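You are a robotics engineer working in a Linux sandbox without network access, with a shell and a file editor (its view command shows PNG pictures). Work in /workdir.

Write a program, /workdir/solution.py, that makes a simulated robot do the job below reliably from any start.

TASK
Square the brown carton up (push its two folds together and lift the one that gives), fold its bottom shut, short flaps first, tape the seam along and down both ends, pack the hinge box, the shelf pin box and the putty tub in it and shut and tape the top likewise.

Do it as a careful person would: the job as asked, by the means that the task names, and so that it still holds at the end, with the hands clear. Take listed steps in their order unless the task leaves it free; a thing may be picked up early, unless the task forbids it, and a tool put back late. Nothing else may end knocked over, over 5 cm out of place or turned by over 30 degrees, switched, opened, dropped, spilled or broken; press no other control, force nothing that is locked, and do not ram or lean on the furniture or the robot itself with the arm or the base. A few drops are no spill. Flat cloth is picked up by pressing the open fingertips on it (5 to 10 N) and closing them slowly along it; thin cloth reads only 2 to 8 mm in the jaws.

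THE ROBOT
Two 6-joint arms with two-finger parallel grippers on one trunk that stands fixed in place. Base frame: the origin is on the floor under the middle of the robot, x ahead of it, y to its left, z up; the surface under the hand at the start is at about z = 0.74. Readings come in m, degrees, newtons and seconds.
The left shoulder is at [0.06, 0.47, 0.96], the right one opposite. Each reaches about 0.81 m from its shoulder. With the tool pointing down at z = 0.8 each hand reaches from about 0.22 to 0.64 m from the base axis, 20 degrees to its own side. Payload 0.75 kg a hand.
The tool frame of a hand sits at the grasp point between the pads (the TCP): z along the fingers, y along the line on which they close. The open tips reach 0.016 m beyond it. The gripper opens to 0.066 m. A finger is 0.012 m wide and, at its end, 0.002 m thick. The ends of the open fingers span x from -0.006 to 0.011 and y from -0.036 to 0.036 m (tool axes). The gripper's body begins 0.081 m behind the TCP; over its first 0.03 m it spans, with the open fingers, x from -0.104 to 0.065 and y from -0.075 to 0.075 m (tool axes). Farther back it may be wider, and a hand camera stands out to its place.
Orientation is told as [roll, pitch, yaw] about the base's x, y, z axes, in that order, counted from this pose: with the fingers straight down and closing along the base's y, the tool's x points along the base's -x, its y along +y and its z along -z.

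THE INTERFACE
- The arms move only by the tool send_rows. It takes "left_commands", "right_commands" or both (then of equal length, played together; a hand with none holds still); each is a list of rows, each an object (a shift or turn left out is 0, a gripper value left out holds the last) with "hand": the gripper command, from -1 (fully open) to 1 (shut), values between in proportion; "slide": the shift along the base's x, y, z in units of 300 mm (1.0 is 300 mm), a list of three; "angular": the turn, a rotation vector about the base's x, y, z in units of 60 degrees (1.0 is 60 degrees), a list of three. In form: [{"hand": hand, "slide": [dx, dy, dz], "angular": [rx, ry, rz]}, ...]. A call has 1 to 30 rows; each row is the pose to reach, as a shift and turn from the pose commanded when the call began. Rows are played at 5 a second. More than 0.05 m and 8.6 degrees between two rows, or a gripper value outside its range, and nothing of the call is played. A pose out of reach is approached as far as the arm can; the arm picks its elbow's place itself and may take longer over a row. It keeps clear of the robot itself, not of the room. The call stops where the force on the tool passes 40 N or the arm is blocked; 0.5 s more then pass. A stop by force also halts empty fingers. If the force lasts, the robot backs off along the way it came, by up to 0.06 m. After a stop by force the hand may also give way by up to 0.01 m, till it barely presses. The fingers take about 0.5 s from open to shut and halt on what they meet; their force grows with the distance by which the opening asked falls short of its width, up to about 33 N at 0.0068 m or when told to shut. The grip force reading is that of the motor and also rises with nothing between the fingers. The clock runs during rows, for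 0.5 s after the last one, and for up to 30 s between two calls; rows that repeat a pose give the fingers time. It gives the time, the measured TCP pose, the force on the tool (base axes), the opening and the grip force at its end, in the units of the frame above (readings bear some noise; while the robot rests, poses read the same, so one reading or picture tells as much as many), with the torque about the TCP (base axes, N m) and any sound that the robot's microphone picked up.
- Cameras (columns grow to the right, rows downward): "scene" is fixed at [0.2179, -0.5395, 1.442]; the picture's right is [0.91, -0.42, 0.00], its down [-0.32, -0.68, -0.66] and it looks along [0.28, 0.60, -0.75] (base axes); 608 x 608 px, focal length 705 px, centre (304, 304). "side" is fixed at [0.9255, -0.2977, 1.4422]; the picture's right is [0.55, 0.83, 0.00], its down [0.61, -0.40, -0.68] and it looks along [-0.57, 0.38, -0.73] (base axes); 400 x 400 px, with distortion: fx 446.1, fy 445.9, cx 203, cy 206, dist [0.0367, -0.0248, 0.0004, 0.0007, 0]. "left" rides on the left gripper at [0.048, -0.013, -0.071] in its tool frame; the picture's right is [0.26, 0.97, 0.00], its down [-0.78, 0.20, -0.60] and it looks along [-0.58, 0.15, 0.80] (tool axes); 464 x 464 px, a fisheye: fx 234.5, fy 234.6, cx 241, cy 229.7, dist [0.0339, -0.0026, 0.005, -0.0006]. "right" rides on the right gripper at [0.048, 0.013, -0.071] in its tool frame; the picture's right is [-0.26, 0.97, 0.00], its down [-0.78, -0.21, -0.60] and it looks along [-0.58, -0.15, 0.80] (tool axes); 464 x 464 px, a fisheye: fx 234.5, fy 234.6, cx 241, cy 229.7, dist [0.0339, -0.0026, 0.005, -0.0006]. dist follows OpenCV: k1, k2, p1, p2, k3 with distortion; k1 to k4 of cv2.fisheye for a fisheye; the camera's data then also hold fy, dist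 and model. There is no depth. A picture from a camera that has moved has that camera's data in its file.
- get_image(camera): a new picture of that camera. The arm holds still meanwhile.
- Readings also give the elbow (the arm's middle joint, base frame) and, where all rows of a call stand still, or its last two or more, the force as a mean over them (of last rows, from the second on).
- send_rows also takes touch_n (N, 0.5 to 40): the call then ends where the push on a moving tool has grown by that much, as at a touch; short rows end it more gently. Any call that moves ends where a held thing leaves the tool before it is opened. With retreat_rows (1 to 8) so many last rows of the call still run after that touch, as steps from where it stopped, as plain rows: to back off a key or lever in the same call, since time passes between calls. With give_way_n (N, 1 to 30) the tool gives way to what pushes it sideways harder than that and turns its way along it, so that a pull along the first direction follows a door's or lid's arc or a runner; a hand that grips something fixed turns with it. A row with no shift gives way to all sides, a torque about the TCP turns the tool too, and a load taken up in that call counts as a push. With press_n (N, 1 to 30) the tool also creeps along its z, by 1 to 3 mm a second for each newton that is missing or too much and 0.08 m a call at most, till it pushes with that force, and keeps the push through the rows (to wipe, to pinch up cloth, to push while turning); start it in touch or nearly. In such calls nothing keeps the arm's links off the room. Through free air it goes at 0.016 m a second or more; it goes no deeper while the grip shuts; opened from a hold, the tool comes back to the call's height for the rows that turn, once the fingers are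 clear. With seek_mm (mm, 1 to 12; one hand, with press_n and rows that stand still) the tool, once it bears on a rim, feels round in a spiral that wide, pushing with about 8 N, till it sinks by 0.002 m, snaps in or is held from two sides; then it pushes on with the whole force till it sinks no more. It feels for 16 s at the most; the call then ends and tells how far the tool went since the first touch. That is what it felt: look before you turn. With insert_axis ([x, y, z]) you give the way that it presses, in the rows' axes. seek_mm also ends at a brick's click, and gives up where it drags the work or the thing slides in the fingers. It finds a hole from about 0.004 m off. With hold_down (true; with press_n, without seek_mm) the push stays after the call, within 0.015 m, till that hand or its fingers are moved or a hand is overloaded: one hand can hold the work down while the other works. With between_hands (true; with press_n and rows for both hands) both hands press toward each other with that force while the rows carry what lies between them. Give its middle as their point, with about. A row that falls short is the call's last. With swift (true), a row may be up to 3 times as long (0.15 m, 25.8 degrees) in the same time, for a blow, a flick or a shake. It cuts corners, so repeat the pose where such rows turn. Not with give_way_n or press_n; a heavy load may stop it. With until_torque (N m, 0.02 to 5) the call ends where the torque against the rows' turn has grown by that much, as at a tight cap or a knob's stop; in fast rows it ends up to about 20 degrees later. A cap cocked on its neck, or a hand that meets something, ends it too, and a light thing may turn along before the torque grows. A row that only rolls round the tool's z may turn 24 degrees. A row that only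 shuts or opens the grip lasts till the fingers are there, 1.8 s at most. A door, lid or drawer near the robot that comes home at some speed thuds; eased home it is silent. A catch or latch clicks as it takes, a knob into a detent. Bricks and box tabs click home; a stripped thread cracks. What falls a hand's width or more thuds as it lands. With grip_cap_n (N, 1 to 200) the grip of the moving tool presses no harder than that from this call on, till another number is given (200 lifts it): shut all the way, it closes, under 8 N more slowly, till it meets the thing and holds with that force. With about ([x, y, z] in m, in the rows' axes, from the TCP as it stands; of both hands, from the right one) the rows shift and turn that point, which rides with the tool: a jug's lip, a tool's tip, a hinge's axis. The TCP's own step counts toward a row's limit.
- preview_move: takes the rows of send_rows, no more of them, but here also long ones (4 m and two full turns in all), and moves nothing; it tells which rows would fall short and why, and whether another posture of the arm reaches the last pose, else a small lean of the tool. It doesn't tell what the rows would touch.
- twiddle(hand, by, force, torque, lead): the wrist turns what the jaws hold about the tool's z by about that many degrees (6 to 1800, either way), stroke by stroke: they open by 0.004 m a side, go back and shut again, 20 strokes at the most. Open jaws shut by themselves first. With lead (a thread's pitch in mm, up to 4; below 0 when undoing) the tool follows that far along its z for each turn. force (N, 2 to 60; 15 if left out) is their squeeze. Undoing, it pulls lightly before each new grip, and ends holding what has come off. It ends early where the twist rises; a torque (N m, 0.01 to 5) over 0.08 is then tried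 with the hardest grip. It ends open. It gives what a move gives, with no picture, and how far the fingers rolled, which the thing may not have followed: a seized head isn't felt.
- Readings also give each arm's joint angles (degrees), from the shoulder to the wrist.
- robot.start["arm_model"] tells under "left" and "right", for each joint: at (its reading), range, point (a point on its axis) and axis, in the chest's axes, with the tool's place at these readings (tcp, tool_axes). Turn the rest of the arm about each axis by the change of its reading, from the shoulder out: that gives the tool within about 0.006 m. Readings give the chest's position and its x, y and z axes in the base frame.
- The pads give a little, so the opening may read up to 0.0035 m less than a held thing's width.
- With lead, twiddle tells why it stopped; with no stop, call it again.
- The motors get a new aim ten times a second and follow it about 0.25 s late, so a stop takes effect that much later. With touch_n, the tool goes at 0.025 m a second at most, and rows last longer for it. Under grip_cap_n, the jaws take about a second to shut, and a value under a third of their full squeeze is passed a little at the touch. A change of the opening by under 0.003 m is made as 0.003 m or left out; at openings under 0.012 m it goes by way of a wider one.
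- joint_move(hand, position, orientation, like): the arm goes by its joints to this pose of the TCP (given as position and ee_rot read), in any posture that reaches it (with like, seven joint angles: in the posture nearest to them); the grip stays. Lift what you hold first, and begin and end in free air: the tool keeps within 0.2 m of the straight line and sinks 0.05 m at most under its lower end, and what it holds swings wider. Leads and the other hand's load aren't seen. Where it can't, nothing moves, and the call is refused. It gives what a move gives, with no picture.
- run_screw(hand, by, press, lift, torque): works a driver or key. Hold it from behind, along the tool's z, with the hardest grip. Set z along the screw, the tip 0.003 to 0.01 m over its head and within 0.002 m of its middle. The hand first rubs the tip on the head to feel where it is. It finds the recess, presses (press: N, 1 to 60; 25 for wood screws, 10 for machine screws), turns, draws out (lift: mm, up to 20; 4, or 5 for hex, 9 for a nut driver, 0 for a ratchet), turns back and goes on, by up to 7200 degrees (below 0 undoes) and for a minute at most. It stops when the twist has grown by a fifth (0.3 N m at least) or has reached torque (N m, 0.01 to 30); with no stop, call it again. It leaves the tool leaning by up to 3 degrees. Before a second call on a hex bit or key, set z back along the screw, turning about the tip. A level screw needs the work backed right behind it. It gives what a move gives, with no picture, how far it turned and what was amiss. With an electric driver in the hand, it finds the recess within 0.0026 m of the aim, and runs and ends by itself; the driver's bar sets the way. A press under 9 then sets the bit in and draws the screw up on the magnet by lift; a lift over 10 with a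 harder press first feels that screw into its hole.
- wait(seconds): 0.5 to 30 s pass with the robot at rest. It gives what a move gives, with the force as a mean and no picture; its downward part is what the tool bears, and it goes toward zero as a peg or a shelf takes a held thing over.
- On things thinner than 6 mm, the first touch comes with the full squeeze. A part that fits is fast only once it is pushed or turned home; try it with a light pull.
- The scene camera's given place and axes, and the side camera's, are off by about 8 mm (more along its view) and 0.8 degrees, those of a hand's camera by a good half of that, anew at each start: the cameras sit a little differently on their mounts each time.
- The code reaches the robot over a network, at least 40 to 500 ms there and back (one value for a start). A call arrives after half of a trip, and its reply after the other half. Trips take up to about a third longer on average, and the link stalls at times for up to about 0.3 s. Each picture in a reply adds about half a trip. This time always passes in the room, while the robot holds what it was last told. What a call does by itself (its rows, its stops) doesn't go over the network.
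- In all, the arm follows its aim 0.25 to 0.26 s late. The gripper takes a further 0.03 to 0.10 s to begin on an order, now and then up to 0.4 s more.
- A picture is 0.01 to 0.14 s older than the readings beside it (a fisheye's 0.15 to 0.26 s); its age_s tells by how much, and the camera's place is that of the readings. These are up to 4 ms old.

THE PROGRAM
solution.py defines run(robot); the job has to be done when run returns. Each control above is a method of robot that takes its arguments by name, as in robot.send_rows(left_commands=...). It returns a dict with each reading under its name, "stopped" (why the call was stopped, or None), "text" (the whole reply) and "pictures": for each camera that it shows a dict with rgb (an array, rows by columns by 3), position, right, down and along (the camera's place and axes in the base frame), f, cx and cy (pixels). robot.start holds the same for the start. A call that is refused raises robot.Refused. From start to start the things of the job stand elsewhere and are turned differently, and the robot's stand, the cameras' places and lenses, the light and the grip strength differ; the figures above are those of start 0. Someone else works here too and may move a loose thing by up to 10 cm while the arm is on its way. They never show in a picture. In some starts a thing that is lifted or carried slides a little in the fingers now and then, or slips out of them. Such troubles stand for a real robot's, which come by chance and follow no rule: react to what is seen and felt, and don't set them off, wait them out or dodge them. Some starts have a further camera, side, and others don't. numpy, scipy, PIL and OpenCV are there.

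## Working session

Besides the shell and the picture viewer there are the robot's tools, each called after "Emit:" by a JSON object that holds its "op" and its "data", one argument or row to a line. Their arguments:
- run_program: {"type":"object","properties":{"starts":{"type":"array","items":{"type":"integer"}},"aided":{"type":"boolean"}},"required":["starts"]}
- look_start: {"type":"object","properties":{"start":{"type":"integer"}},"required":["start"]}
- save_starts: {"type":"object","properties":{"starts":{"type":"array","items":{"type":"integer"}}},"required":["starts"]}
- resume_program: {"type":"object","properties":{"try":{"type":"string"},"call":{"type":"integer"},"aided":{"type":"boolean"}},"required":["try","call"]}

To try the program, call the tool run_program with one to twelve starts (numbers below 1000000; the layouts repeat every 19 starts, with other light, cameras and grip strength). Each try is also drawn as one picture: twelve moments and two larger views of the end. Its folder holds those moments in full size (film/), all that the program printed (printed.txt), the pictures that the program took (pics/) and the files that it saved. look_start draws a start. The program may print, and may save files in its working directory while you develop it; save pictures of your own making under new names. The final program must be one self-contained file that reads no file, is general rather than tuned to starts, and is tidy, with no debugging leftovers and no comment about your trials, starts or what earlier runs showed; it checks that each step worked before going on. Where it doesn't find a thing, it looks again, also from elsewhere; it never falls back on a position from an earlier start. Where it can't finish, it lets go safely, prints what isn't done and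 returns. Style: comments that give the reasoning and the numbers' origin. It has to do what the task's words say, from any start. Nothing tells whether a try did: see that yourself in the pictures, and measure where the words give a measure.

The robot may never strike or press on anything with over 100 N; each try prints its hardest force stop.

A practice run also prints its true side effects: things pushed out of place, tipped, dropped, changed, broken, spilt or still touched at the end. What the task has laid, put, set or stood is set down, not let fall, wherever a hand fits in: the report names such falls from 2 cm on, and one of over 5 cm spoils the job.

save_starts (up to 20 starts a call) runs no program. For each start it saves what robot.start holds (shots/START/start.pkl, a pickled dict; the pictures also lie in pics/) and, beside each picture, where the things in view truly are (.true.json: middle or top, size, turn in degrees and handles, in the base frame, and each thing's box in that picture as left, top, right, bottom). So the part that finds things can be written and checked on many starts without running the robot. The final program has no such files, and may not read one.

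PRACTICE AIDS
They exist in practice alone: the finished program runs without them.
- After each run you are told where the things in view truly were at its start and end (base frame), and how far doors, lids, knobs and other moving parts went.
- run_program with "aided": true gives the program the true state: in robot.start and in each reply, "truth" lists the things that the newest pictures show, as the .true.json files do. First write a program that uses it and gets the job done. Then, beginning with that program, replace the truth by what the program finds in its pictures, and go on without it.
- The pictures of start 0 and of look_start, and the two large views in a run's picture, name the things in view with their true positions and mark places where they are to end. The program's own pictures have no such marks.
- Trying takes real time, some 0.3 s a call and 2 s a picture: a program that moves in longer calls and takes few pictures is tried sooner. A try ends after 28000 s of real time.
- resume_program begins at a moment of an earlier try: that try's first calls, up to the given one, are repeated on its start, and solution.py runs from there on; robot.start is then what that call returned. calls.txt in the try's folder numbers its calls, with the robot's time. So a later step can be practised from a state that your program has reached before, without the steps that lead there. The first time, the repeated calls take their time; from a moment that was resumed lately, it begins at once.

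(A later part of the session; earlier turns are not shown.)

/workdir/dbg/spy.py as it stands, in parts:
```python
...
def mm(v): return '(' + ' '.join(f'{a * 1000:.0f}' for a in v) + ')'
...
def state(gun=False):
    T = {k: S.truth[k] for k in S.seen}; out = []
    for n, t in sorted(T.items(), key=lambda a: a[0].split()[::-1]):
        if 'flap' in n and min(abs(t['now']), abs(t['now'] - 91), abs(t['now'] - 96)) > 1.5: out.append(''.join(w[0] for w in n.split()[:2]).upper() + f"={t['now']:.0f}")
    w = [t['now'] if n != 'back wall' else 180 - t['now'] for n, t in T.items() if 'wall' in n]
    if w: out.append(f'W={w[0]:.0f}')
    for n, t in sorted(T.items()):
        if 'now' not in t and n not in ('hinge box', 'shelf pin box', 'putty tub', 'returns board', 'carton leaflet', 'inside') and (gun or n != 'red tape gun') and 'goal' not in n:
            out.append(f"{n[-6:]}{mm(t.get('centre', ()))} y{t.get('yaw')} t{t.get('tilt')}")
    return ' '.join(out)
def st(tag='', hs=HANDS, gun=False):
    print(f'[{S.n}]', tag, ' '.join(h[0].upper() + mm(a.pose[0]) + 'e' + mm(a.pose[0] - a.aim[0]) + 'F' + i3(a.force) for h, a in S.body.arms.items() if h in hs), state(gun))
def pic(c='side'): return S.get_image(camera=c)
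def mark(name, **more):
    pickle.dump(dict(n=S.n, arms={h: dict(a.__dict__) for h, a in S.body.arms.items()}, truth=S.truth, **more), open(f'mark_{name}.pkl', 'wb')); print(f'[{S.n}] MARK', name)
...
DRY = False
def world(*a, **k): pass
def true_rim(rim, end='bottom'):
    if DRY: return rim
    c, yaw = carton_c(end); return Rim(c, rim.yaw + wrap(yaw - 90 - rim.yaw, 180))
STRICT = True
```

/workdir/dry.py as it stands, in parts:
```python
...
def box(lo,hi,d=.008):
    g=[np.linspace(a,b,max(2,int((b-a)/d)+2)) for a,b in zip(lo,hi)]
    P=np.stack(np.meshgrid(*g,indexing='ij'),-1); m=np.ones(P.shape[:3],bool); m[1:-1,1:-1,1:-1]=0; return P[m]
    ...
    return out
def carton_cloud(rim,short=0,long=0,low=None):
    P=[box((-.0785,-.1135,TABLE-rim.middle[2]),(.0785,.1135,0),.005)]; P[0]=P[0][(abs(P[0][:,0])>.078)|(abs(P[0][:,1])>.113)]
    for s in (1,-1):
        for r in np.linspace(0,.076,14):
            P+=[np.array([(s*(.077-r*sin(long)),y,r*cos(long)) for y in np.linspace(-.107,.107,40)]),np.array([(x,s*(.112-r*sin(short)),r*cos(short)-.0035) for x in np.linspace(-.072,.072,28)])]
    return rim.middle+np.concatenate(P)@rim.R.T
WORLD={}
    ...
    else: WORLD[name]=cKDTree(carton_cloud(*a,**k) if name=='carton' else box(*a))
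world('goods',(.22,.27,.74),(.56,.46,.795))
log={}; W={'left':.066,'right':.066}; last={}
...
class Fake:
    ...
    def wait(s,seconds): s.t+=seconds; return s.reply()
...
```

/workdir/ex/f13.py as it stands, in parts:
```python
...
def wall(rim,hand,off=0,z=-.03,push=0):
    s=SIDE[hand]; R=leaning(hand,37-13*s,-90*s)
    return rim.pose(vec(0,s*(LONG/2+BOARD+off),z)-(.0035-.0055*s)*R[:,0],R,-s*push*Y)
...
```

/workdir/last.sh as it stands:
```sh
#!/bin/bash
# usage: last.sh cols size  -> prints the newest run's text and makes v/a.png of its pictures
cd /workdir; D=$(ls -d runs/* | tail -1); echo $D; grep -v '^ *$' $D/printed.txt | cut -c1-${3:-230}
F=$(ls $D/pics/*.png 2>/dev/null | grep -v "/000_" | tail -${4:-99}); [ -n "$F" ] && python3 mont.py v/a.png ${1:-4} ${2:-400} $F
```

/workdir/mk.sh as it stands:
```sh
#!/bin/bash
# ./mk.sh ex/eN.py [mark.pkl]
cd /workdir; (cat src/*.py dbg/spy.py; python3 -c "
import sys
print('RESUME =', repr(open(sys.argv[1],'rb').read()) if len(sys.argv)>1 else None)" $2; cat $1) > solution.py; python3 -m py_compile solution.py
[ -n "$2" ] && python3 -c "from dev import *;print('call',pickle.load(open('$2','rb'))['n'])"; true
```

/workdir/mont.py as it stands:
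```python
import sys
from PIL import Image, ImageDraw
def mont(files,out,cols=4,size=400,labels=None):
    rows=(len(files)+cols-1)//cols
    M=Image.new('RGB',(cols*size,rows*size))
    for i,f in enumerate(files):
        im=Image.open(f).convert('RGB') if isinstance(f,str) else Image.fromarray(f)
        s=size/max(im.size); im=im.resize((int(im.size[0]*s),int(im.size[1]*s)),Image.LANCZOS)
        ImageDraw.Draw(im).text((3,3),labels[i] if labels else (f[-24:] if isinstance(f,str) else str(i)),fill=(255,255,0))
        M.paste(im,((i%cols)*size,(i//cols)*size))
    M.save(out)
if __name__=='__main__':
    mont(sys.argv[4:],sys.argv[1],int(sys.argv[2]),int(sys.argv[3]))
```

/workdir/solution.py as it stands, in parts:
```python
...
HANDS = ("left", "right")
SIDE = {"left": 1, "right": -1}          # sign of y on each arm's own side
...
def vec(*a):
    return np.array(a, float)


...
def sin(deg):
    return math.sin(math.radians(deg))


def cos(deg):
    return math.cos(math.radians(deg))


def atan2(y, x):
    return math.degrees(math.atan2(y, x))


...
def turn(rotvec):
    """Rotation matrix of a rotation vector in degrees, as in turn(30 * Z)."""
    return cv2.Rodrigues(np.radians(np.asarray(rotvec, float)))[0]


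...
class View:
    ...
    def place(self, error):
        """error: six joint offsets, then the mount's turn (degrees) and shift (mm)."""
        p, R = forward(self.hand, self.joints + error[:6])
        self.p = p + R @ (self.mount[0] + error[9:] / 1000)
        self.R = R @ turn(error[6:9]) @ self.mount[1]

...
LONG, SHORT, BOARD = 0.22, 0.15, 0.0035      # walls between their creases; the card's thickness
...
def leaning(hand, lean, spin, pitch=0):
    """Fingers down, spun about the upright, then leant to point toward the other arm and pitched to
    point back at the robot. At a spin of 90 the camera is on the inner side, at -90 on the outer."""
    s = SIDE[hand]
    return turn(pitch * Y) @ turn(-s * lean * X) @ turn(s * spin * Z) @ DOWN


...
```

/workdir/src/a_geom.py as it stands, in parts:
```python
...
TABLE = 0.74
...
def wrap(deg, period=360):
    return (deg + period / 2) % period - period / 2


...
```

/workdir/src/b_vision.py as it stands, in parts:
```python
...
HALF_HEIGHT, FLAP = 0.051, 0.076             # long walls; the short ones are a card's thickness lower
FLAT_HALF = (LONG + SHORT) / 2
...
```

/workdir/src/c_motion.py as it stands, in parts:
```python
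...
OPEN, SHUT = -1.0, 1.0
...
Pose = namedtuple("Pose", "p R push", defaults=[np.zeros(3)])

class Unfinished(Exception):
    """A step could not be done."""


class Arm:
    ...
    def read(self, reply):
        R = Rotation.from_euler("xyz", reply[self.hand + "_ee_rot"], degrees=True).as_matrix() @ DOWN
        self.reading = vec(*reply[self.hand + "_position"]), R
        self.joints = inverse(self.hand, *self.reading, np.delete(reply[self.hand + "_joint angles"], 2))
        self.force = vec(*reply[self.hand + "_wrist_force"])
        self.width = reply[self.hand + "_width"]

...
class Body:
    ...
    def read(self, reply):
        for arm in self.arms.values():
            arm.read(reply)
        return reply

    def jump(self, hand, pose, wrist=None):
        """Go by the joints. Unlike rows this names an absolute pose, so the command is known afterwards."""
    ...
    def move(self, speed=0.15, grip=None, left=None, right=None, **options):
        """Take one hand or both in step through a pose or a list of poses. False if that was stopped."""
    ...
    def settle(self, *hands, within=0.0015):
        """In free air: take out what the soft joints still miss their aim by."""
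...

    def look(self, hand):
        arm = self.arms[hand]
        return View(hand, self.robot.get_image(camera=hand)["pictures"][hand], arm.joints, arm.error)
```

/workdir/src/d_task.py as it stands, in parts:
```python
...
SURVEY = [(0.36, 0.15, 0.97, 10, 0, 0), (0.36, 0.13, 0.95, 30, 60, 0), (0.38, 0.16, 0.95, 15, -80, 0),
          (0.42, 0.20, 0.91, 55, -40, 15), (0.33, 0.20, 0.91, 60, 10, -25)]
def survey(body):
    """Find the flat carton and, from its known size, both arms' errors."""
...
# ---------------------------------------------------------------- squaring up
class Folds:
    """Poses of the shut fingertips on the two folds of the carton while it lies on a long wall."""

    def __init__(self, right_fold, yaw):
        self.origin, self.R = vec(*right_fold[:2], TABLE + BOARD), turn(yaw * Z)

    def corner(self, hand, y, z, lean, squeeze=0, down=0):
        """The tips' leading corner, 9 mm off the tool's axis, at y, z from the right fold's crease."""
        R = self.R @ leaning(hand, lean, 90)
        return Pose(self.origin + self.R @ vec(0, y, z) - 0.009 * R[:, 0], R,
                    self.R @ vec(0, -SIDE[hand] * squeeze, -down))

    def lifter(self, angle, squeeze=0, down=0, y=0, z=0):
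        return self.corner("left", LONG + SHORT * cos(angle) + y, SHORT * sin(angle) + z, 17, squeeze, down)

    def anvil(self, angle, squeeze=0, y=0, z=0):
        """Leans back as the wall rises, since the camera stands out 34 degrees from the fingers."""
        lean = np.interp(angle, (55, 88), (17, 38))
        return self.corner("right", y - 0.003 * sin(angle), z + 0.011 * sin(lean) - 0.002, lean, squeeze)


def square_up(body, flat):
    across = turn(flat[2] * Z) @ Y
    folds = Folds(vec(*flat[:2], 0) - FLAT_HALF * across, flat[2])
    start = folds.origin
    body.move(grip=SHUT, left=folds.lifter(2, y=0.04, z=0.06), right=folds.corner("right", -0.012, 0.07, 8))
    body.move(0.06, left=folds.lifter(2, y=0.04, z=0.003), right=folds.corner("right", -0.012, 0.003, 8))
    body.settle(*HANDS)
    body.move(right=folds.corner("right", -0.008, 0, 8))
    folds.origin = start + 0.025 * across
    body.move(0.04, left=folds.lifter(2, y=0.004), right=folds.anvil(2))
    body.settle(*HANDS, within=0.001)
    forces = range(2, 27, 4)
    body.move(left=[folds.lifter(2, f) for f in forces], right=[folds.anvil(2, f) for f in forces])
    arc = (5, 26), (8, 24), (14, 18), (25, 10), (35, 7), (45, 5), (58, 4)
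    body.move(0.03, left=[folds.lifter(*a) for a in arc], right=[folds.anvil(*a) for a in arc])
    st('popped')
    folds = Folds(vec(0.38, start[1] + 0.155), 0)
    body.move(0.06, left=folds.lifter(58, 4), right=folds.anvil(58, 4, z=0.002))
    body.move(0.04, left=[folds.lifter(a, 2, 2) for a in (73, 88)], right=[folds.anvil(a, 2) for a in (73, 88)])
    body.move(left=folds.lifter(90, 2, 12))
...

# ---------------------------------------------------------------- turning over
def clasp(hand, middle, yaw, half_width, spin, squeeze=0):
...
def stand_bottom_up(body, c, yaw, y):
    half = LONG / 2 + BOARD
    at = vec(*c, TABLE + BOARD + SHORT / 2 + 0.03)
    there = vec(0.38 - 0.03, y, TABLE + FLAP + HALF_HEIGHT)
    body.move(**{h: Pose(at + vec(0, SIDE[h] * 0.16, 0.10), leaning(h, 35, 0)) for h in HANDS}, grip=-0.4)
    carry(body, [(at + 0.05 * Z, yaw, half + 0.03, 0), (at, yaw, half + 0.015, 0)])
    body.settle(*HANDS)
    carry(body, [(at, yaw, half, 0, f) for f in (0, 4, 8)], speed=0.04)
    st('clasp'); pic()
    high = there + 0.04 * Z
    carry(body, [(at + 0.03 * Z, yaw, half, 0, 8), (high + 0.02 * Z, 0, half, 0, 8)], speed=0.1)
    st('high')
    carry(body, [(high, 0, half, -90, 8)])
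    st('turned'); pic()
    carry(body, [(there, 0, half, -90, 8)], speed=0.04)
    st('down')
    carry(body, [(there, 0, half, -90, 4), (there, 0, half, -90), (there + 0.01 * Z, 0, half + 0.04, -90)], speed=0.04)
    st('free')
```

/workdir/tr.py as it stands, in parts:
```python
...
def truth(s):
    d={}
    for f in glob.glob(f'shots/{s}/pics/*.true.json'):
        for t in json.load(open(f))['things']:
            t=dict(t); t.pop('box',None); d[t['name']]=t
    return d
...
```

View /workdir/shots/0/pics/000_scene.png

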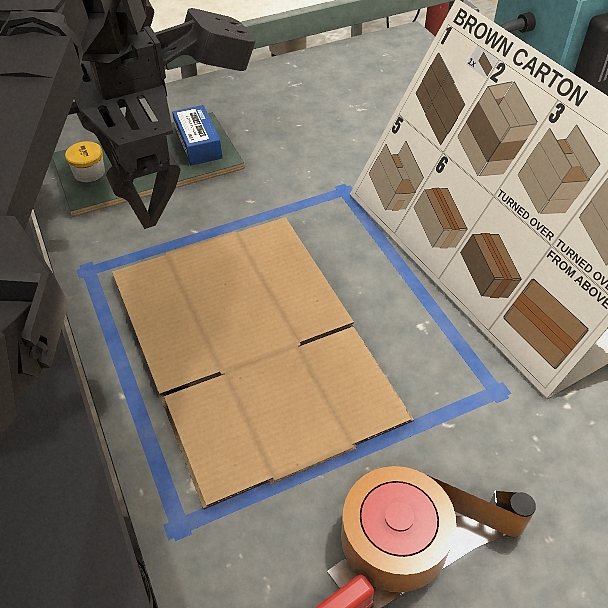

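```bash
cd /workdir && sed -n 700,712p runs/042*/solution.py; cp src/e_shut.py ex/old_e_shut.txt
cat > src/e_shut.py <<'E'
# ---------------------------------------------------------------- folding
class Rim:
    """The standing carton's upper opening: origin in its middle at the long flaps' creases, y along the seam."""

    def __init__(self, middle, yaw):
        self.middle, self.yaw, self.R = middle, yaw, turn(yaw * Z)

    def pose(self, p, R, push=(0, 0, 0)):
        return Pose(self.middle + self.R @ p, self.R @ R, self.R @ push)


END = LONG / 2 + BOARD       # a short wall's outer face


def both(body, place, rim, stations, **options):
    """Both hands alike, each at its own end of the carton, so that their pushes cancel."""
    return body.move(**{hand: [place(rim, hand, *station) for station in stations] for hand in HANDS}, **options)


def overlook(body, rim):
    body.move(grip=OPEN, **{hand: Pose(rim.middle + vec(-0.02, SIDE[hand] * 0.23, 0.13), leaning(hand, 5, -70))
                            for hand in HANDS})
    return [body.look(hand) for hand in HANDS]


def at_short_flap(rim, hand, lean, off=0, z=-0.01, push=0):
    """The lower fingertip braces the wall under the crease; the upper one sweeps the flap as the hand rises."""
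    s, R = SIDE[hand], leaning(hand, lean, 0, -15)
    return rim.pose(vec(0.025, s * (END + off), z) - s * 0.034 * R[:, 1], R, push * R[:, 2])


def crease_short_flaps(body, rim):
    both(body, at_short_flap, rim, [(30, 0.08, 0.08), (60, 0.045)], grip=OPEN)
    body.settle(*HANDS)
    both(body, at_short_flap, rim, [(60, 0.03)] + [(lean, 0, -0.01, 4) for lean in (60, 45, 30, 15, 5)], speed=0.04)
    body.pause(4)
    st('short')
    both(body, at_short_flap, rim, [(10, 0.018, 0.03), (40, 0.06, 0.03)])


def gap_at_corner(angle, inset):
    """Across and up from the fingertip on the short flap to the one on the long flap."""
    radius = np.interp(angle, (0, 30), (0.04, 0.06))
    return inset + BOARD - radius * sin(angle), (radius * cos(angle) + 0.005) / sin(57)


def at_corner(rim, hand, angle, down=0, out=0, up=0, inset=0.037):
    """One fingertip pins the short flap; the hand rolls about it, so that the other sweeps a long flap."""
    s, gap = SIDE[hand], gap_at_corner(angle, inset)
    R = leaning(hand, 57, s * atan2(*gap))
    to_middle = -s * (min(0.066, math.hypot(*gap)) / 2 + 0.002) * R[:, 1] - 0.0035 * R[:, 0]
    return rim.pose(vec(s * (SHORT / 2 - inset), s * (0.085 + out), up - 0.005) + to_middle, R, -down * Z)


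def catch_short_flaps(body, rim):
    both(body, at_corner, rim, [(-14, 0, 0.075, 0.05)], grip=OPEN)
    body.settle(*HANDS)
    both(body, at_corner, rim, [(-14, 0, 0, 0.03), (-14, 2), (-14, 10)], speed=0.05)
    st('pinned')
    both(body, at_corner, rim, [(angle, 10) for angle in (0, 10, 20, 30)])
    for angle in (40, 50):
        both(body, at_corner, rim, [(angle, 10)], grip=opening(math.hypot(*gap_at_corner(angle, 0.037))))
    body.pause(4)
    st('50')
    both(body, at_corner, rim, [(30, 8), (10, 8), (-14, 8), (-14, 0)], grip=OPEN)
    st('unrolled')
    both(body, at_corner, rim, [(-14, 0, 0.003, 0.02, 0.047), (-14, 0, 0.05, 0.05, 0.05)], speed=0.04)


def on_long_flap(rim, hand, angle, push=0, up=0):
    s, R = SIDE[hand], leaning(hand, 45, 0, -12)
    along, out = vec(-s * sin(angle), 0, cos(angle)), vec(s * cos(angle), 0, sin(angle))
    crease = vec(s * (SHORT + BOARD) / 2, s * 0.01, up)
    return rim.pose(crease + 0.053 * along + 0.005 * out - 0.0035 * R[:, 0], R, -push * out)


def crease_long_flaps(body, rim):
    both(body, on_long_flap, rim, [(5, 0, 0.05)], grip=SHUT)
    body.settle(*HANDS)
    both(body, on_long_flap, rim, [(5,)] + [(angle, min(5, angle / 8)) for angle in range(20, 91, 10)], speed=0.04)
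    body.pause(4)
    st('shut')
    both(body, on_long_flap, rim, [(70,), (50,), (35, 0, 0.03)], speed=0.06)


def on_short_wall(rim, hand, off=0, z=-0.03, push=0):
    s = SIDE[hand]
    R = leaning(hand, 37 - 13 * s, -90 * s)
    return rim.pose(vec(0, s * (END + off), z) - (0.0035 - 0.0055 * s) * R[:, 0], R, -s * push * Y)


def slide(body, rim, goal):
    """Push the standing carton to another place and heading between both open hands."""
    both(body, on_short_wall, rim, [(0.04, 0.09), (0.015,)], grip=OPEN)
    body.settle(*HANDS)
    both(body, on_short_wall, rim, [(0,), (0, -0.03, 5)], speed=0.04)
    way = [Rim(rim.middle + k * (goal.middle - rim.middle), rim.yaw + k * (goal.yaw - rim.yaw)) for k in np.linspace(0, 1, 9)]
    body.move(0.08, **{hand: [on_short_wall(r, hand, 0, -0.03, 5) for r in way] for hand in HANDS})
    both(body, on_short_wall, goal, [(0,), (0.015,), (0.025, 0.06)], speed=0.05)


def astride(rim, y, z, push=0):
    return rim.pose(vec(0, y, z + 0.007), leaning("left", 30, -90), -push * Z)


E
sed -n '/the tape gun/,$p' ex/old_e_shut.txt > src/f_tape.py
python3 - <<'E'
s=open('/workdir/src/c_motion.py').read()
s=s.replace('''    def look(self, hand):''','''    def pause(self, seconds):
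        self.read(self.robot.wait(seconds=seconds))

    def look(self, hand):''')
s=s.replace('''class Unfinished(''','''def opening(width):
    """The gripper command for this gap between the fingers."""
    return max(OPEN, (0.03 - width) / 0.04)


class Unfinished(''')
open('/workdir/src/c_motion.py','w').write(s)
E
cat >> dbg/spy.py <<'E'

def see(b, rim, tag, short=0, long=0, end='bottom'):
    S.tag = tag
    world('carton', rim, short, long); overlook(b, rim); st(tag, ()); rim = true_rim(rim, end); world('carton', rim, short, long)
    return rim
E
cat > ex/f14.py <<'E'
def main(b):
    rim=true_rim(Rim(vec(.385,.013,.917),0)); world('carton',rim,90)
    catch_short_flaps(b,rim); st('out'); pic()
    rim=see(b,rim,'caught',84,30); mark('caught',rim=rim)
    if not DRY and S.truth['front bottom flap']['now']<22: return
    world('carton',rim,90,90); crease_long_flaps(b,rim); pic()
    rim=see(b,rim,'roof',88,52); mark('roof',rim=rim); goal=Rim(vec(.36,-.03,.917),40); world('carton')
    slide(b,rim,goal); rim=see(b,goal,'swivel',88,52); print(rim.middle,rim.yaw); mark('swivel',rim=rim)
E
./mk.sh ex/f14.py runs/042*/mark_short.pkl && python3 dry.py
```

```text
def tip(rim,hand,x,z,fx=0,fz=0,lean=35):
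    s=SIDE[hand]; R=leaning(hand,lean,0,-12)
    return rim.pose(vec(s*x,s*.01,z)-.0035*R[:,0],R,vec(s*fx,0,-fz))
def wall(rim,hand,off=0,z=-.03,push=0):
    s=SIDE[hand]; R=leaning(hand,37-13*s,-90*s)
    return rim.pose(vec(0,s*(LONG/2+BOARD+off),z)-(.0035-.0055*s)*R[:,0],R,-s*push*Y)
def main(b):
    rim=true_rim(Rim(vec(.385,.013,.917),0)); world('carton',rim)
    def go(f,As,**o): return b.move(**{h:[f(rim,h,*a) for a in As] for h in HANDS},**o)
    go(at_short,[(40,.06,.08),(60,.045)],grip=OPEN); b.settle(*HANDS); mark('up',rim=rim)
    world('carton',rim,90)
    go(at_short,[(60,.03)]+[(l,0,-.01,4) for l in (60,45,30,15,5)],speed=.04); S.wait(seconds=3); st('deep')
    go(at_short,[(10,.018,.03),(40,.06,.03)]); st('rest',()); mark('short',rim=rim)
call 95
[ 0.36  -0.03   0.917] 40

time 70 calls 121
```

Emit:
{"op": "resume_program", "data": {
  "try": "042_start0",
  "call": 95,
  "aided": true
}}

```text
start 0: the program ran to its end; ended at 398 s after 34 calls; force stops 0; side effects: none; picture: runs/044_start0/film.png
truly, at the start (base frame, m): brown carton middle [0.38, -0.095, 0.742], turned 90.0 degrees; hinge box middle [0.45, 0.378, 0.77], turned -94.0 degrees; brown carton inside top [0.425, -0.095, 0.818], turned 90.0 degrees; shelf pin box middle [0.36, 0.38, 0.767], turned -86.0 degrees; putty tub middle [0.275, 0.381, 0.772], turned -91.0 degrees; brown carton front top flap middle [0.291, -0.095, 0.742], turned to 0.0 degrees (shut 90.0, open 0.0); brown carton back top flap middle [0.291, 0.055, 0.751], turned to 0.0 degrees (shut 90.0, open 0.0); brown carton left top flap middle [0.295, -0.13, 0.748], turned to 0.0 degrees (shut 90.0, open 0.0); brown carton back wall middle [0.38, 0.055, 0.751], turned to 178.0 degrees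 (shut 90.0, open 0.0); brown carton left wall middle [0.38, -0.13, 0.748], turned to 2.0 degrees (shut 90.0, open 0.0); returns board middle [0.365, 0.379, 0.746], turned -91.0 degrees; brown carton right top flap middle [0.295, 0.09, 0.744], turned to -0.0 degrees (shut 90.0, open 0.0); brown carton left bottom flap middle [0.465, -0.13, 0.748], turned to 0.0 degrees (shut 90.0, open 0.0); brown carton front bottom flap middle [0.469, -0.095, 0.742], turned to 0.0 degrees (shut 90.0, open 0.0); brown carton back bottom flap middle [0.469, 0.055, 0.751], turned to 0.0 degrees (shut 90.0, open 0.0); red tape gun middle [0.384, -0.331, 0.769], turned 11.0 degrees
truly, at the end (base frame, m): brown carton middle [0.429, 0.024, 0.866], turned 130.0 degrees; hinge box middle [0.45, 0.378, 0.77], turned -94.0 degrees; shelf pin box middle [0.36, 0.38, 0.767], turned -86.0 degrees; putty tub middle [0.275, 0.381, 0.772], turned -91.0 degrees; brown carton right bottom flap middle [0.323, 0.031, 0.915], turned to 86.9 degrees (shut 90.0, open 0.0); brown carton front bottom flap middle [0.407, 0.006, 0.942], turned to 49.3 degrees (shut 90.0, open 0.0); brown carton back bottom flap middle [0.333, -0.056, 0.942], turned to 49.3 degrees (shut 90.0, open 0.0); brown carton right wall middle [0.298, 0.061, 0.866], turned to 89.9 degrees (shut 90.0, open 0.0); brown carton left bottom flap middle [0.417, -0.082, 0.915], turned to 86.9 degrees (shut 90.0, open 0.0); brown carton left wall middle [0.442, -0.111, 0.866], turned to 89.9 degrees (shut 90.0, open 0.0); brown carton back wall middle [0.311, -0.074, 0.866], turned to 90.1 degrees (shut 90.0, open 0.0); red tape gun middle [0.384, -0.331, 0.769], turned 11.0 degrees; brown carton right top flap middle [0.298, 0.061, 0.782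], turned to 0.0 degrees (shut 90.0, open 0.0); brown carton left top flap middle [0.442, -0.111, 0.782], turned to -0.0 degrees (shut 90.0, open 0.0); brown carton back top flap middle [0.312, -0.074, 0.778], turned to 0.9 degrees (shut 90.0, open 0.0); brown carton front top flap middle [0.429, 0.024, 0.778], turned to 0.1 degrees (shut 90.0, open 0.0)
truly, parts that move: brown carton front top flap turns from 90 (shut) to 0 (open) degrees: 0 at the start, -0.6 to 1.2 on the way, 0.1 at the end; brown carton back top flap turns from 90 (shut) to 0 (open) degrees: 0 at the start, 0 to 2.7 on the way, 0.9 at the end; brown carton left top flap turns from 90 (shut) to 0 (open) degrees: 0 at the start, 0 to 0 on the way, -0 at the end; brown carton back wall turns from 90 (shut) to 0 (open) degrees: 178 at the start, 90.1 to 178 on the way, 90.1 at the end; brown carton left wall turns from 90 (shut) to 0 (open) degrees: 2 at the start, 2 to 89.9 on the way, 89.9 at the end; brown carton right top flap turns from 90 (shut) to 0 (open) degrees: -0 at the start, -0 to -0 on the way, 0 at the end; brown carton left bottom flap turns from 90 (shut) to 0 (open) degrees: 0 at the start, 0 to 101.2 on the way, 86.9 at the end; brown carton front bottom flap turns from 90 (shut) to 0 (open) degrees: 0 at the start, 0 to 90 on the way, 49.3 at the end
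```

```bash
cd /workdir && ./last.sh 4 380 200
```

```text
runs/044_start0
[98] pinned L(448 82 935)e(-1 -2 4)F(2 -0 17) R(322 -56 937)e(-4 4 2)F(2 5 12) BB=2 LB=101 RB=94 W=88 carton(464 12 866) y90.0 t90
[102] 50 L(427 83 934)e(4 2 -1)F(8 -6 6) R(343 -52 934)e(-11 8 -1)F(-5 -1 9) BB=50 FB=49 LB=100 RB=98 BT=3 W=90 carton(461 18 866) y90.0 t90
[103] unrolled L(453 85 936)e(4 0 5)F(2 -0 4) R(319 -55 939)e(-7 4 4)F(0 2 2) BB=27 FB=26 RB=94 W=90 carton(462 19 866) y92.0 t90
[104] out L(439 135 975)e(1 -1 -4)F(6 -4 -1) R(336 -112 982)e(-0 -1 -1)F(5 4 -2) BB=26 FB=25 LB=84 RB=84 W=90 carton(458 22 866) y95.0 t90
[108] caught  BB=26 FB=25 LB=84 RB=84 W=90 carton(458 22 866) y95.0 t90
[108] MARK caught
[115] shut L(411 31 921)e(3 3 -1)F(1 1 9) R(357 5 923)e(-5 2 0)F(0 2 7) BB=89 BT=2 W=90 carton(459 32 866) y106.0 t90
[120] roof  BB=49 FB=50 LB=87 RB=87 W=90 carton(460 32 866) y106.0 t90
[120] MARK roof
[129] swivel  BB=49 FB=49 LB=87 RB=87 W=90 carton(429 24 866) y130.0 t90
[ 0.37  -0.025  0.917] 39.73230287195577
[129] MARK swivel
```

View /workdir/v/a.png

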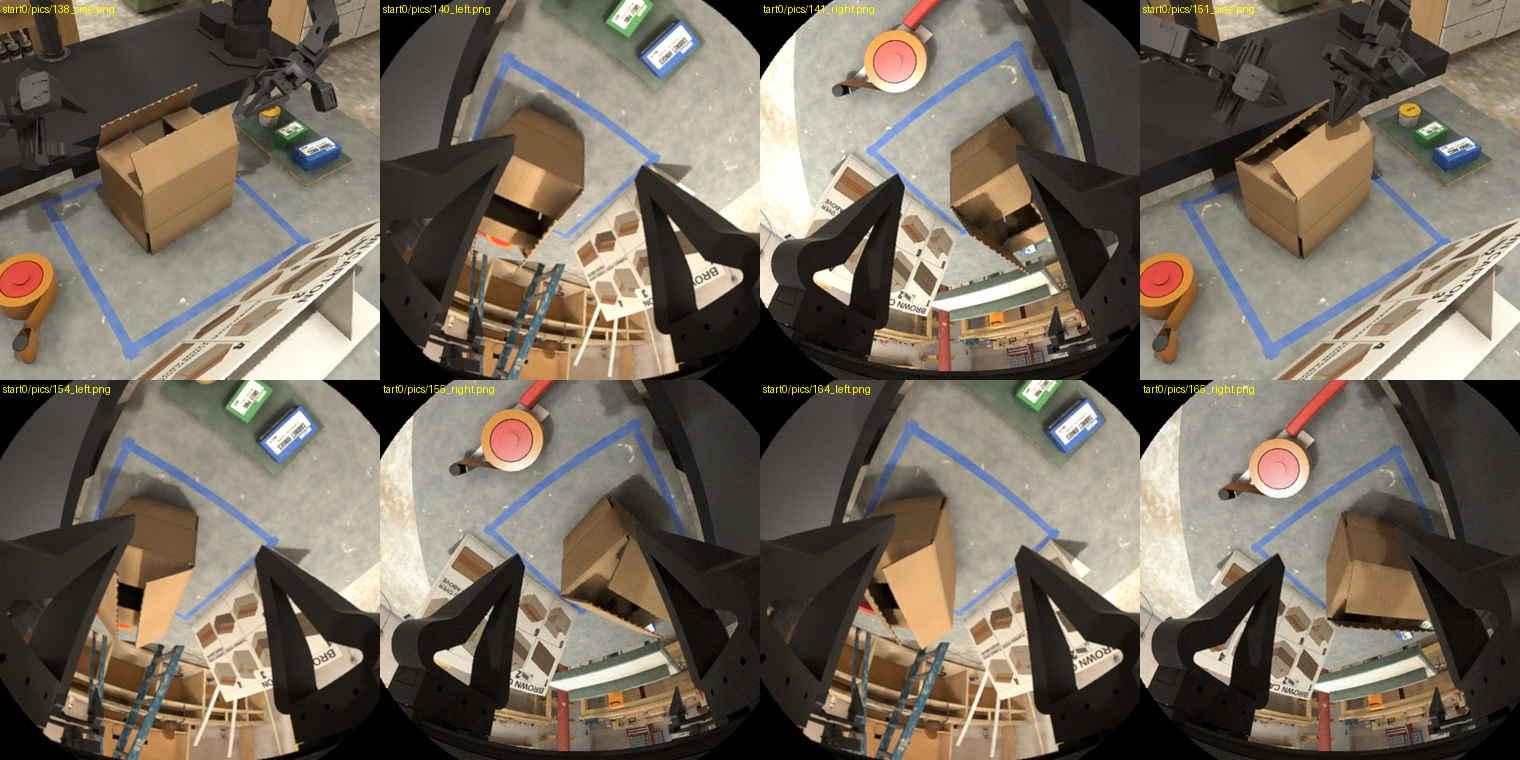

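```bash
cd /workdir
python3 - <<'E'
s=open('/workdir/src/e_shut.py').read()
s=s.replace('vec(-0.02, SIDE[hand] * 0.23, 0.13), leaning(hand, 5, -70)','vec(0.01, SIDE[hand] * 0.18, 0.15), leaning(hand, 40, 0)')
s=s.replace('s * 0.01, up)','-s * 0.003, up)').replace('body.pause(4)','body.pause(6)')
open('/workdir/src/e_shut.py','w').write(s)
s=open('/workdir/src/d_task.py').read()
a=s.index('class Folds'); b=s.index('# ---------------------------------------------------------------- turning over')
s=s[:a]+'''class Folds:
    """Poses of the shut fingertips on the two folds of the carton while it lies on a long wall."""

    def __init__(self, right_fold, yaw):
        self.origin, self.R = vec(*right_fold[:2], TABLE + BOARD), turn(yaw * Z)
        self.raised = dict.fromkeys(HANDS, 0.0)      # how much too high each fingertip's height reads

    def corner(self, hand, y, z, lean, squeeze=0, down=0):
        """The tips' leading corner, 9 mm off the tool's axis, at y, z from the right fold's crease."""
        R = self.R @ leaning(hand, lean, 90)
        return Pose(self.origin + self.R @ vec(0, y, z + self.raised[hand]) - 0.009 * R[:, 0], R,
                    self.R @ vec(0, -SIDE[hand] * squeeze, -down))

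    def lifter(self, angle, squeeze=0, down=0, y=0, z=0):
        return self.corner("left", LONG + SHORT * cos(angle) + y, SHORT * sin(angle) + z, 17, squeeze, down)

    def anvil(self, angle, squeeze=0, down=0, y=0, z=0):
        """Its heel is on the table. It leans back as the wall rises, since the camera stands out 34 degrees."""
        lean = np.interp(angle, (55, 88), (17, 38))
        return self.corner("right", y - 0.003 * sin(angle), z + 0.011 * sin(lean) - BOARD, lean, squeeze, down)


def square_up(body, flat):
    across = turn(flat[2] * Z) @ Y
    folds = Folds(vec(*flat[:2], 0) - FLAT_HALF * across, flat[2])
    start = folds.origin
    body.move(grip=SHUT, left=folds.lifter(0, y=0.045, z=0.07), right=folds.corner("right", -0.012, 0.07, 8))
    body.move(0.06, left=folds.lifter(0, y=0.045, z=0.006), right=folds.corner("right", -0.012, 0.005, 8))
    body.settle(*HANDS)
    body.move(0.02, left=folds.lifter(0, 0, 4, 0.045, -0.003), right=folds.corner("right", -0.012, -0.005, 8, 0, 4))
    st('touch')
    folds.raised = {hand: arm.pose.p[2] - arm.aim.p[2] - 0.003 for hand, arm in body.arms.items()}
    body.move(left=folds.lifter(2, y=0.045), right=folds.corner("right", -0.012, 0, 8))
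    folds.origin = start + 0.025 * across
    body.move(0.04, left=folds.lifter(2, y=0.014), right=folds.anvil(2, y=0.005, z=0.002))
    st('shoved')
    body.move(0.02, right=[folds.anvil(2, y=-0.002, z=0.002), folds.anvil(2, 0, 2, -0.002)])
    body.settle("left", within=0.001)
    body.move(0.02, left=folds.lifter(2))
    st('met')
    forces = range(2, 27, 4)
    body.move(left=[folds.lifter(2, f) for f in forces], right=[folds.anvil(2, f, 1) for f in forces])
    st('squeezed')
    arc = (5, 26), (8, 24), (14, 18), (25, 10), (35, 7), (45, 5), (58, 4)
    body.move(0.03, left=[folds.lifter(*a) for a in arc], right=[folds.anvil(*a, z=a[0] / 2e4) for a in arc])
    st('popped')
    folds.origin, folds.R = vec(0.38, start[1] + 0.155, start[2]), np.eye(3)
    body.move(0.06, left=folds.lifter(58, 4), right=folds.anvil(58, 4, z=0.0035))
    body.move(0.04, left=[folds.lifter(a, 2, 2) for a in (73, 88)], right=[folds.anvil(a, 2, z=0.002) for a in (73, 88)])
    body.move(left=folds.lifter(90, 2, 12))
    body.move(right=[folds.corner("right", -0.06, 0.09, 38), folds.corner("right", -0.2, 0.16, 45)])
    body.move(0.06, left=[folds.lifter(a, 1, 10 if a < 115 else 5) for a in np.linspace(90, 132, 8)])
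    st('bent')
    body.pause(6)
    body.move(0.06, left=[folds.lifter(a, z=max(0, 100 - a) / 1000) for a in np.linspace(132, 65, 10)])


'''+s[b:]
s=s.replace("st('clasp'); pic()","pass").replace("st('high')","pass").replace("st('turned'); pic()","st('turned')").replace("st('down')","pass").replace("st('free')","pass").replace("    pass\n","")
open('/workdir/src/d_task.py','w').write(s)
E
cat > ex/f15.py <<'E'
def main(b):
    if DRY:
        flat=vec(.38,-.02,0)
        for h in HANDS: b.jump(h,Pose(vec(.33,SIDE[h]*.2,.91),leaning(h,60,10,-25)))
    else: flat,views=survey(b)
    print(flat); square_up(b,flat); y=flat[1]+.035
    S.tag='lying'; overlook(b,Rim(vec(.38,flat[1]+.08,.88),0)); st('lying',())
    if DRY: c,yaw=vec(.38,flat[1]+.08),0
    else:
        t=S.truth['brown carton']; c,yaw=vec(*t['centre'][:2]),t['yaw']-90
        if S.truth['left wall']['now']<75: return
    mark('lying',flat=flat); stand_bottom_up(b,c,yaw,y)
    rim=see(b,Rim(vec(.385,y,.917),0),'up'); mark('up',rim=rim,flat=flat)
    world('carton',rim,90); crease_short_flaps(b,rim); rim=see(b,rim,'short',55); world('carton',rim,90)
    catch_short_flaps(b,rim); rim=see(b,rim,'caught',84,30)
    if not DRY and S.truth['front bottom flap']['now']<15: return
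    world('carton',rim,90,90); crease_long_flaps(b,rim)
    rim=see(b,rim,'roof',88,52); mark('roof',rim=rim,flat=flat)
E
./mk.sh ex/f15.py && python3 dry.py
```

```text
[ 0.38 -0.02  0.  ]
<3> square_up:506 main:786 R lim7 2, R -step -345, R lim5 4
<4> square_up:507 main:786 R lim5 5
<5> square_up:509 main:786 R lim5 7
<6> square_up:512 main:786 R lim5 7
<23> carry:546 stand_bottom_up:554 R lim7 -5, R -step -350, Lrail/goods 3
<24> carry:546 stand_bottom_up:556 Lrail/goods 3
<25> carry:546 stand_bottom_up:558 Lrail/goods 2
<29> overlook:585 see:778 R lim7 -1, R -step -352
<32> both:581 crease_short_flaps:597 R lim7 -3, R -step -347
<33> both:581 crease_short_flaps:599 R lim7 -4, R -step -356, R lim5 -3
<35> both:581 crease_short_flaps:602 R lim5 -4, R -step -354, R lim7 -5
<36> overlook:585 see:778 R -step -354, R lim7 0
<39> both:581 catch_short_flaps:620 R lim7 -3, R -step -353
<47> overlook:585 see:778 R lim7 -4, R -step -353
<51> both:581 crease_long_flaps:644 R lim7 4
<53> both:581 crease_long_flaps:647 R lim7 6

time 140 calls 56solution.py:708: UserWarning: Gimbal lock detected. Setting third angle to zero since it is not possible to uniquely determine all angles.
  rep = getattr(s.r, name)(**kw); s.n += 1; s.note(rep)
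```

```bash
cd /workdir && python3 - <<'E'
import re
s=open('/workdir/src/e_shut.py').read()
a=s.index('class Rim'); b=s.index('def at_short_flap')
s=s[:a]+s[b:]
s=s.replace('''    way = [Rim(rim.middle + k * (goal.middle - rim.middle), rim.yaw + k * (goal.yaw - rim.yaw)) for k in np.linspace(0, 1, 9)]
    body.move(0.08, **{hand: [on_short_wall(r, hand, 0, -0.03, 5) for r in way] for hand in HANDS})
    both(body, on_short_wall, goal,''','''    way = [rim.at(place) for place in np.linspace(rim[:3], goal, 9)]
    body.move(0.08, **{hand: [on_short_wall(step, hand, 0, -0.03, 5) for step in way] for hand in HANDS})
    both(body, on_short_wall, way[-1],''')
s=re.sub(r'\brim\b','carton',s)
open('/workdir/src/e_shut.py','w').write(s)
s=open('/workdir/src/d_task.py').read()
b=s.index('# ---------------------------------------------------------------- turning over')
s=s[:b]+'''# ---------------------------------------------------------------- turning over
END = LONG / 2 + BOARD       # a short wall's outer face


def both(body, place, carton, stations, **options):
    """Both hands alike, each at its own end of the carton, so that their pushes cancel."""
    return body.move(**{hand: [place(carton, hand, *station) for station in stations] for hand in HANDS}, **options)


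def overlook(body, carton):
    body.move(grip=OPEN, **{hand: Pose(vec(0.39, carton.y + SIDE[hand] * 0.18, 1.06), leaning(hand, 38, 0))
                            for hand in HANDS})
    return [body.look(hand) for hand in HANDS]


def clasp(middle, hand, yaw, off=0, squeeze=0, tipped=0, up=0, lean=85):
    """Two open fingertips end-on against a short wall: only their ends grip on card."""
    s, frame = SIDE[hand], turn(yaw * Z)
    spot = vec(-0.05 * sin(tipped), s * (END + off), 0.05 * cos(tipped) + up)
    return Pose(middle + frame @ spot, frame @ leaning(hand, lean, -tipped), -s * squeeze * frame @ Y)


def tip_over(body, carton, home):
    """A quarter turn between both hands that brings the far side up."""
    below, above = carton.reaches
    size = (below + above, SHORT + 2 * BOARD)
    depth, height = size if carton.lying else size[::-1]
    start = vec(carton.x, carton.y, TABLE + height / 2) + carton.lying * (above - below) / 2 * carton.R[:, 2]
    end, yaw = vec(*home[:2], TABLE + depth / 2), carton.yaw
    clear = TABLE + math.hypot(*size) / 2 + 0.015
    both(body, clasp, start, [(yaw, 0.04, 0, 0, 0.06, 70), (yaw, 0.015)], grip=opening(0.036))
    body.settle(*HANDS)
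    both(body, clasp, start, [(yaw,), (yaw, 0, 8)], speed=0.04)
    both(body, clasp, start, [(yaw, 0, 8, 0, 0.03)], speed=0.1)
    both(body, clasp, end, [(0, 0, 8, tipped, clear - end[2]) for tipped in range(0, 91, 15)], speed=0.1)
    st('turned')
    both(body, clasp, end, [(0, 0, 8, 90, 0.012)], speed=0.1)
    both(body, clasp, end, [(0, 0, 8, 90), (0, 0, 0, 90), (0, 0.01, 0, 90, 0.003)], speed=0.03)
    both(body, clasp, end, [(0, 0.015, 0, 90, 0.04, 70), (0, 0.05, 0, 90, 0.1, 50)])
    if carton.lying:
        return carton.at(home)._replace(lying=False)
    return Carton(home[0] - (below - above) / 2, home[1], 0, True, 0, 0, 90)


'''
open('/workdir/src/d_task.py','w').write(s)
open('/workdir/src/c_seen.py','w').write('''# ---------------------------------------------------------------- the squared carton
class Carton(namedtuple("Carton", "x y yaw lying short long lower")):
    """The middle of its walls, its heading, whether it lies on a long wall, and by how many degrees the upper
    (if it lies, the far) short and long flaps and the lower ones are folded in."""

    def at(self, place):
        return Carton(*place, *self[3:])

    @property
    def R(self):
        """Its axes: x across the seam, y along it, z out of the upper opening."""
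        return turn(self.yaw * Z) @ turn(90 * self.lying * Y)

    @property
    def reaches(self):
        """From its middle to its lower and its upper end."""
        return [HALF_HEIGHT + max(FLAP * cos(angle), BOARD / 2) for angle in (self.lower, self.long)]

    @property
    def rim(self):
        """The origin of its axes, midway between the upper long flaps' creases."""
        height = SHORT / 2 + BOARD if self.lying else self.reaches[0]
        return vec(self.x, self.y, TABLE + height) + HALF_HEIGHT * self.R[:, 2]

    def pose(self, p, R, push=(0, 0, 0)):
        return Pose(self.rim + self.R @ p, self.R @ R, self.R @ push)


''')
s=open('/workdir/dbg/spy.py').read()
s=s[:s.index('def true_rim')]+'''STRICT = True
def true_carton(c):
    if DRY: return c
    T = S.truth; w = [T[k]['centre'] for k in ('brown carton', 'back wall')] if {'brown carton', 'back wall'} <= S.seen else [T[k]['centre'] for k in ('left wall', 'right wall')]
    return c.at((*np.mean(w, 0)[:2], c.yaw + wrap(T['brown carton']['yaw'] - 90 - c.yaw, 180)))
def see(b, c, tag, **k):
    S.tag = tag; c = c._replace(**k)
    world('carton', c); overlook(b, c); c = true_carton(c); world('carton', c)
    if not DRY:
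        for p in S.pics[-2:]: p['carton'] = tuple(c)
        print(f'[{S.n}]', tag, mm(c[:2]), round(c.yaw), state())
    return c
def dry_start(b, flat):
    if not DRY: return survey(b)[0]
    for x, y, z, *t in SURVEY: b.move(**{h: Pose(vec(x, SIDE[h] * y, z), leaning(h, *t)) for h in HANDS})
    return flat
'''
s=s.replace("""out.append(f"{n[-6:]}{mm(t.get('centre', ()))} y{t.get('yaw')} t{t.get('tilt')}")""","""out.append(f"{n[-3:]}{mm(t.get('centre', ()))} y{t.get('yaw'):.0f} t{t.get('tilt')}")""")
open('/workdir/dbg/spy.py','w').write(s)
s=open('/workdir/dry.py').read()
s=s.replace('''def carton_cloud(rim,short=0,long=0,low=None):
    P=[box((-.0785,-.1135,TABLE-rim.middle[2])''','''def carton_cloud(rim,short=None,long=None):
    short=rim.short if short is None else short; long=rim.long if long is None else long
    P=[box((-.0785,-.1135,-.051-rim.reaches[0])''').replace('rim.middle+','rim.rim+')
s=s.replace("world('goods',(.22,.27,.74),(.56,.46,.795))","FLAT=vec(.38,float(([a[2:] for a in sys.argv if a[:2]=='y=']+[-.02])[0]),0); import warnings; warnings.simplefilter('ignore')\nworld('goods',(.22,FLAT[1]+.279,.74),(.56,.46,.792)); world('roll',(.3,-.45,.74),(.5,FLAT[1]-.213,.798))")
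open('/workdir/dry.py','w').write(s)
E
cat > ex/f15.py <<'E'
def main(b):
    flat=dry_start(b,FLAT if DRY else 0)
    print(flat); square_up(b,flat); home=vec(.37,flat[1]+.035,0)
    c=see(b,Carton(.38,flat[1]+.08,0,True,0,0,0),'lying')
    if not DRY and S.truth['left wall']['now']<75: return
    mark('lying',home=home,c=c); world('carton'); c=see(b,tip_over(b,c,home),'up'); mark('up',home=home,c=c)
    world('carton',c,90); crease_short_flaps(b,c); c=see(b,c,'short',short=55); world('carton',c,90)
    catch_short_flaps(b,c); c=see(b,c,'caught',short=84,long=28)
    if not DRY and S.truth['front bottom flap']['now']<15: return
    world('carton',c,90,90); crease_long_flaps(b,c)
    c=see(b,c,'roof',short=87,long=52); mark('roof',home=home,c=c)
E
./mk.sh ex/f15.py && python3 dry.py
```

```text
[ 0.38 -0.02  0.  ]
<16> square_up:556 main:810 Rbracket/roll 2
<18> square_up:558 main:810 Rbracket/roll 1
<30> both:571 tip_over:602 L lim7 8

time 148 calls 59
```

```bash
cd /workdir && sed -i 's/start\[1\] + 0.155/start[1] + 0.163/' src/d_task.py
./mk.sh ex/f15.py
```

```text
(no output)
```

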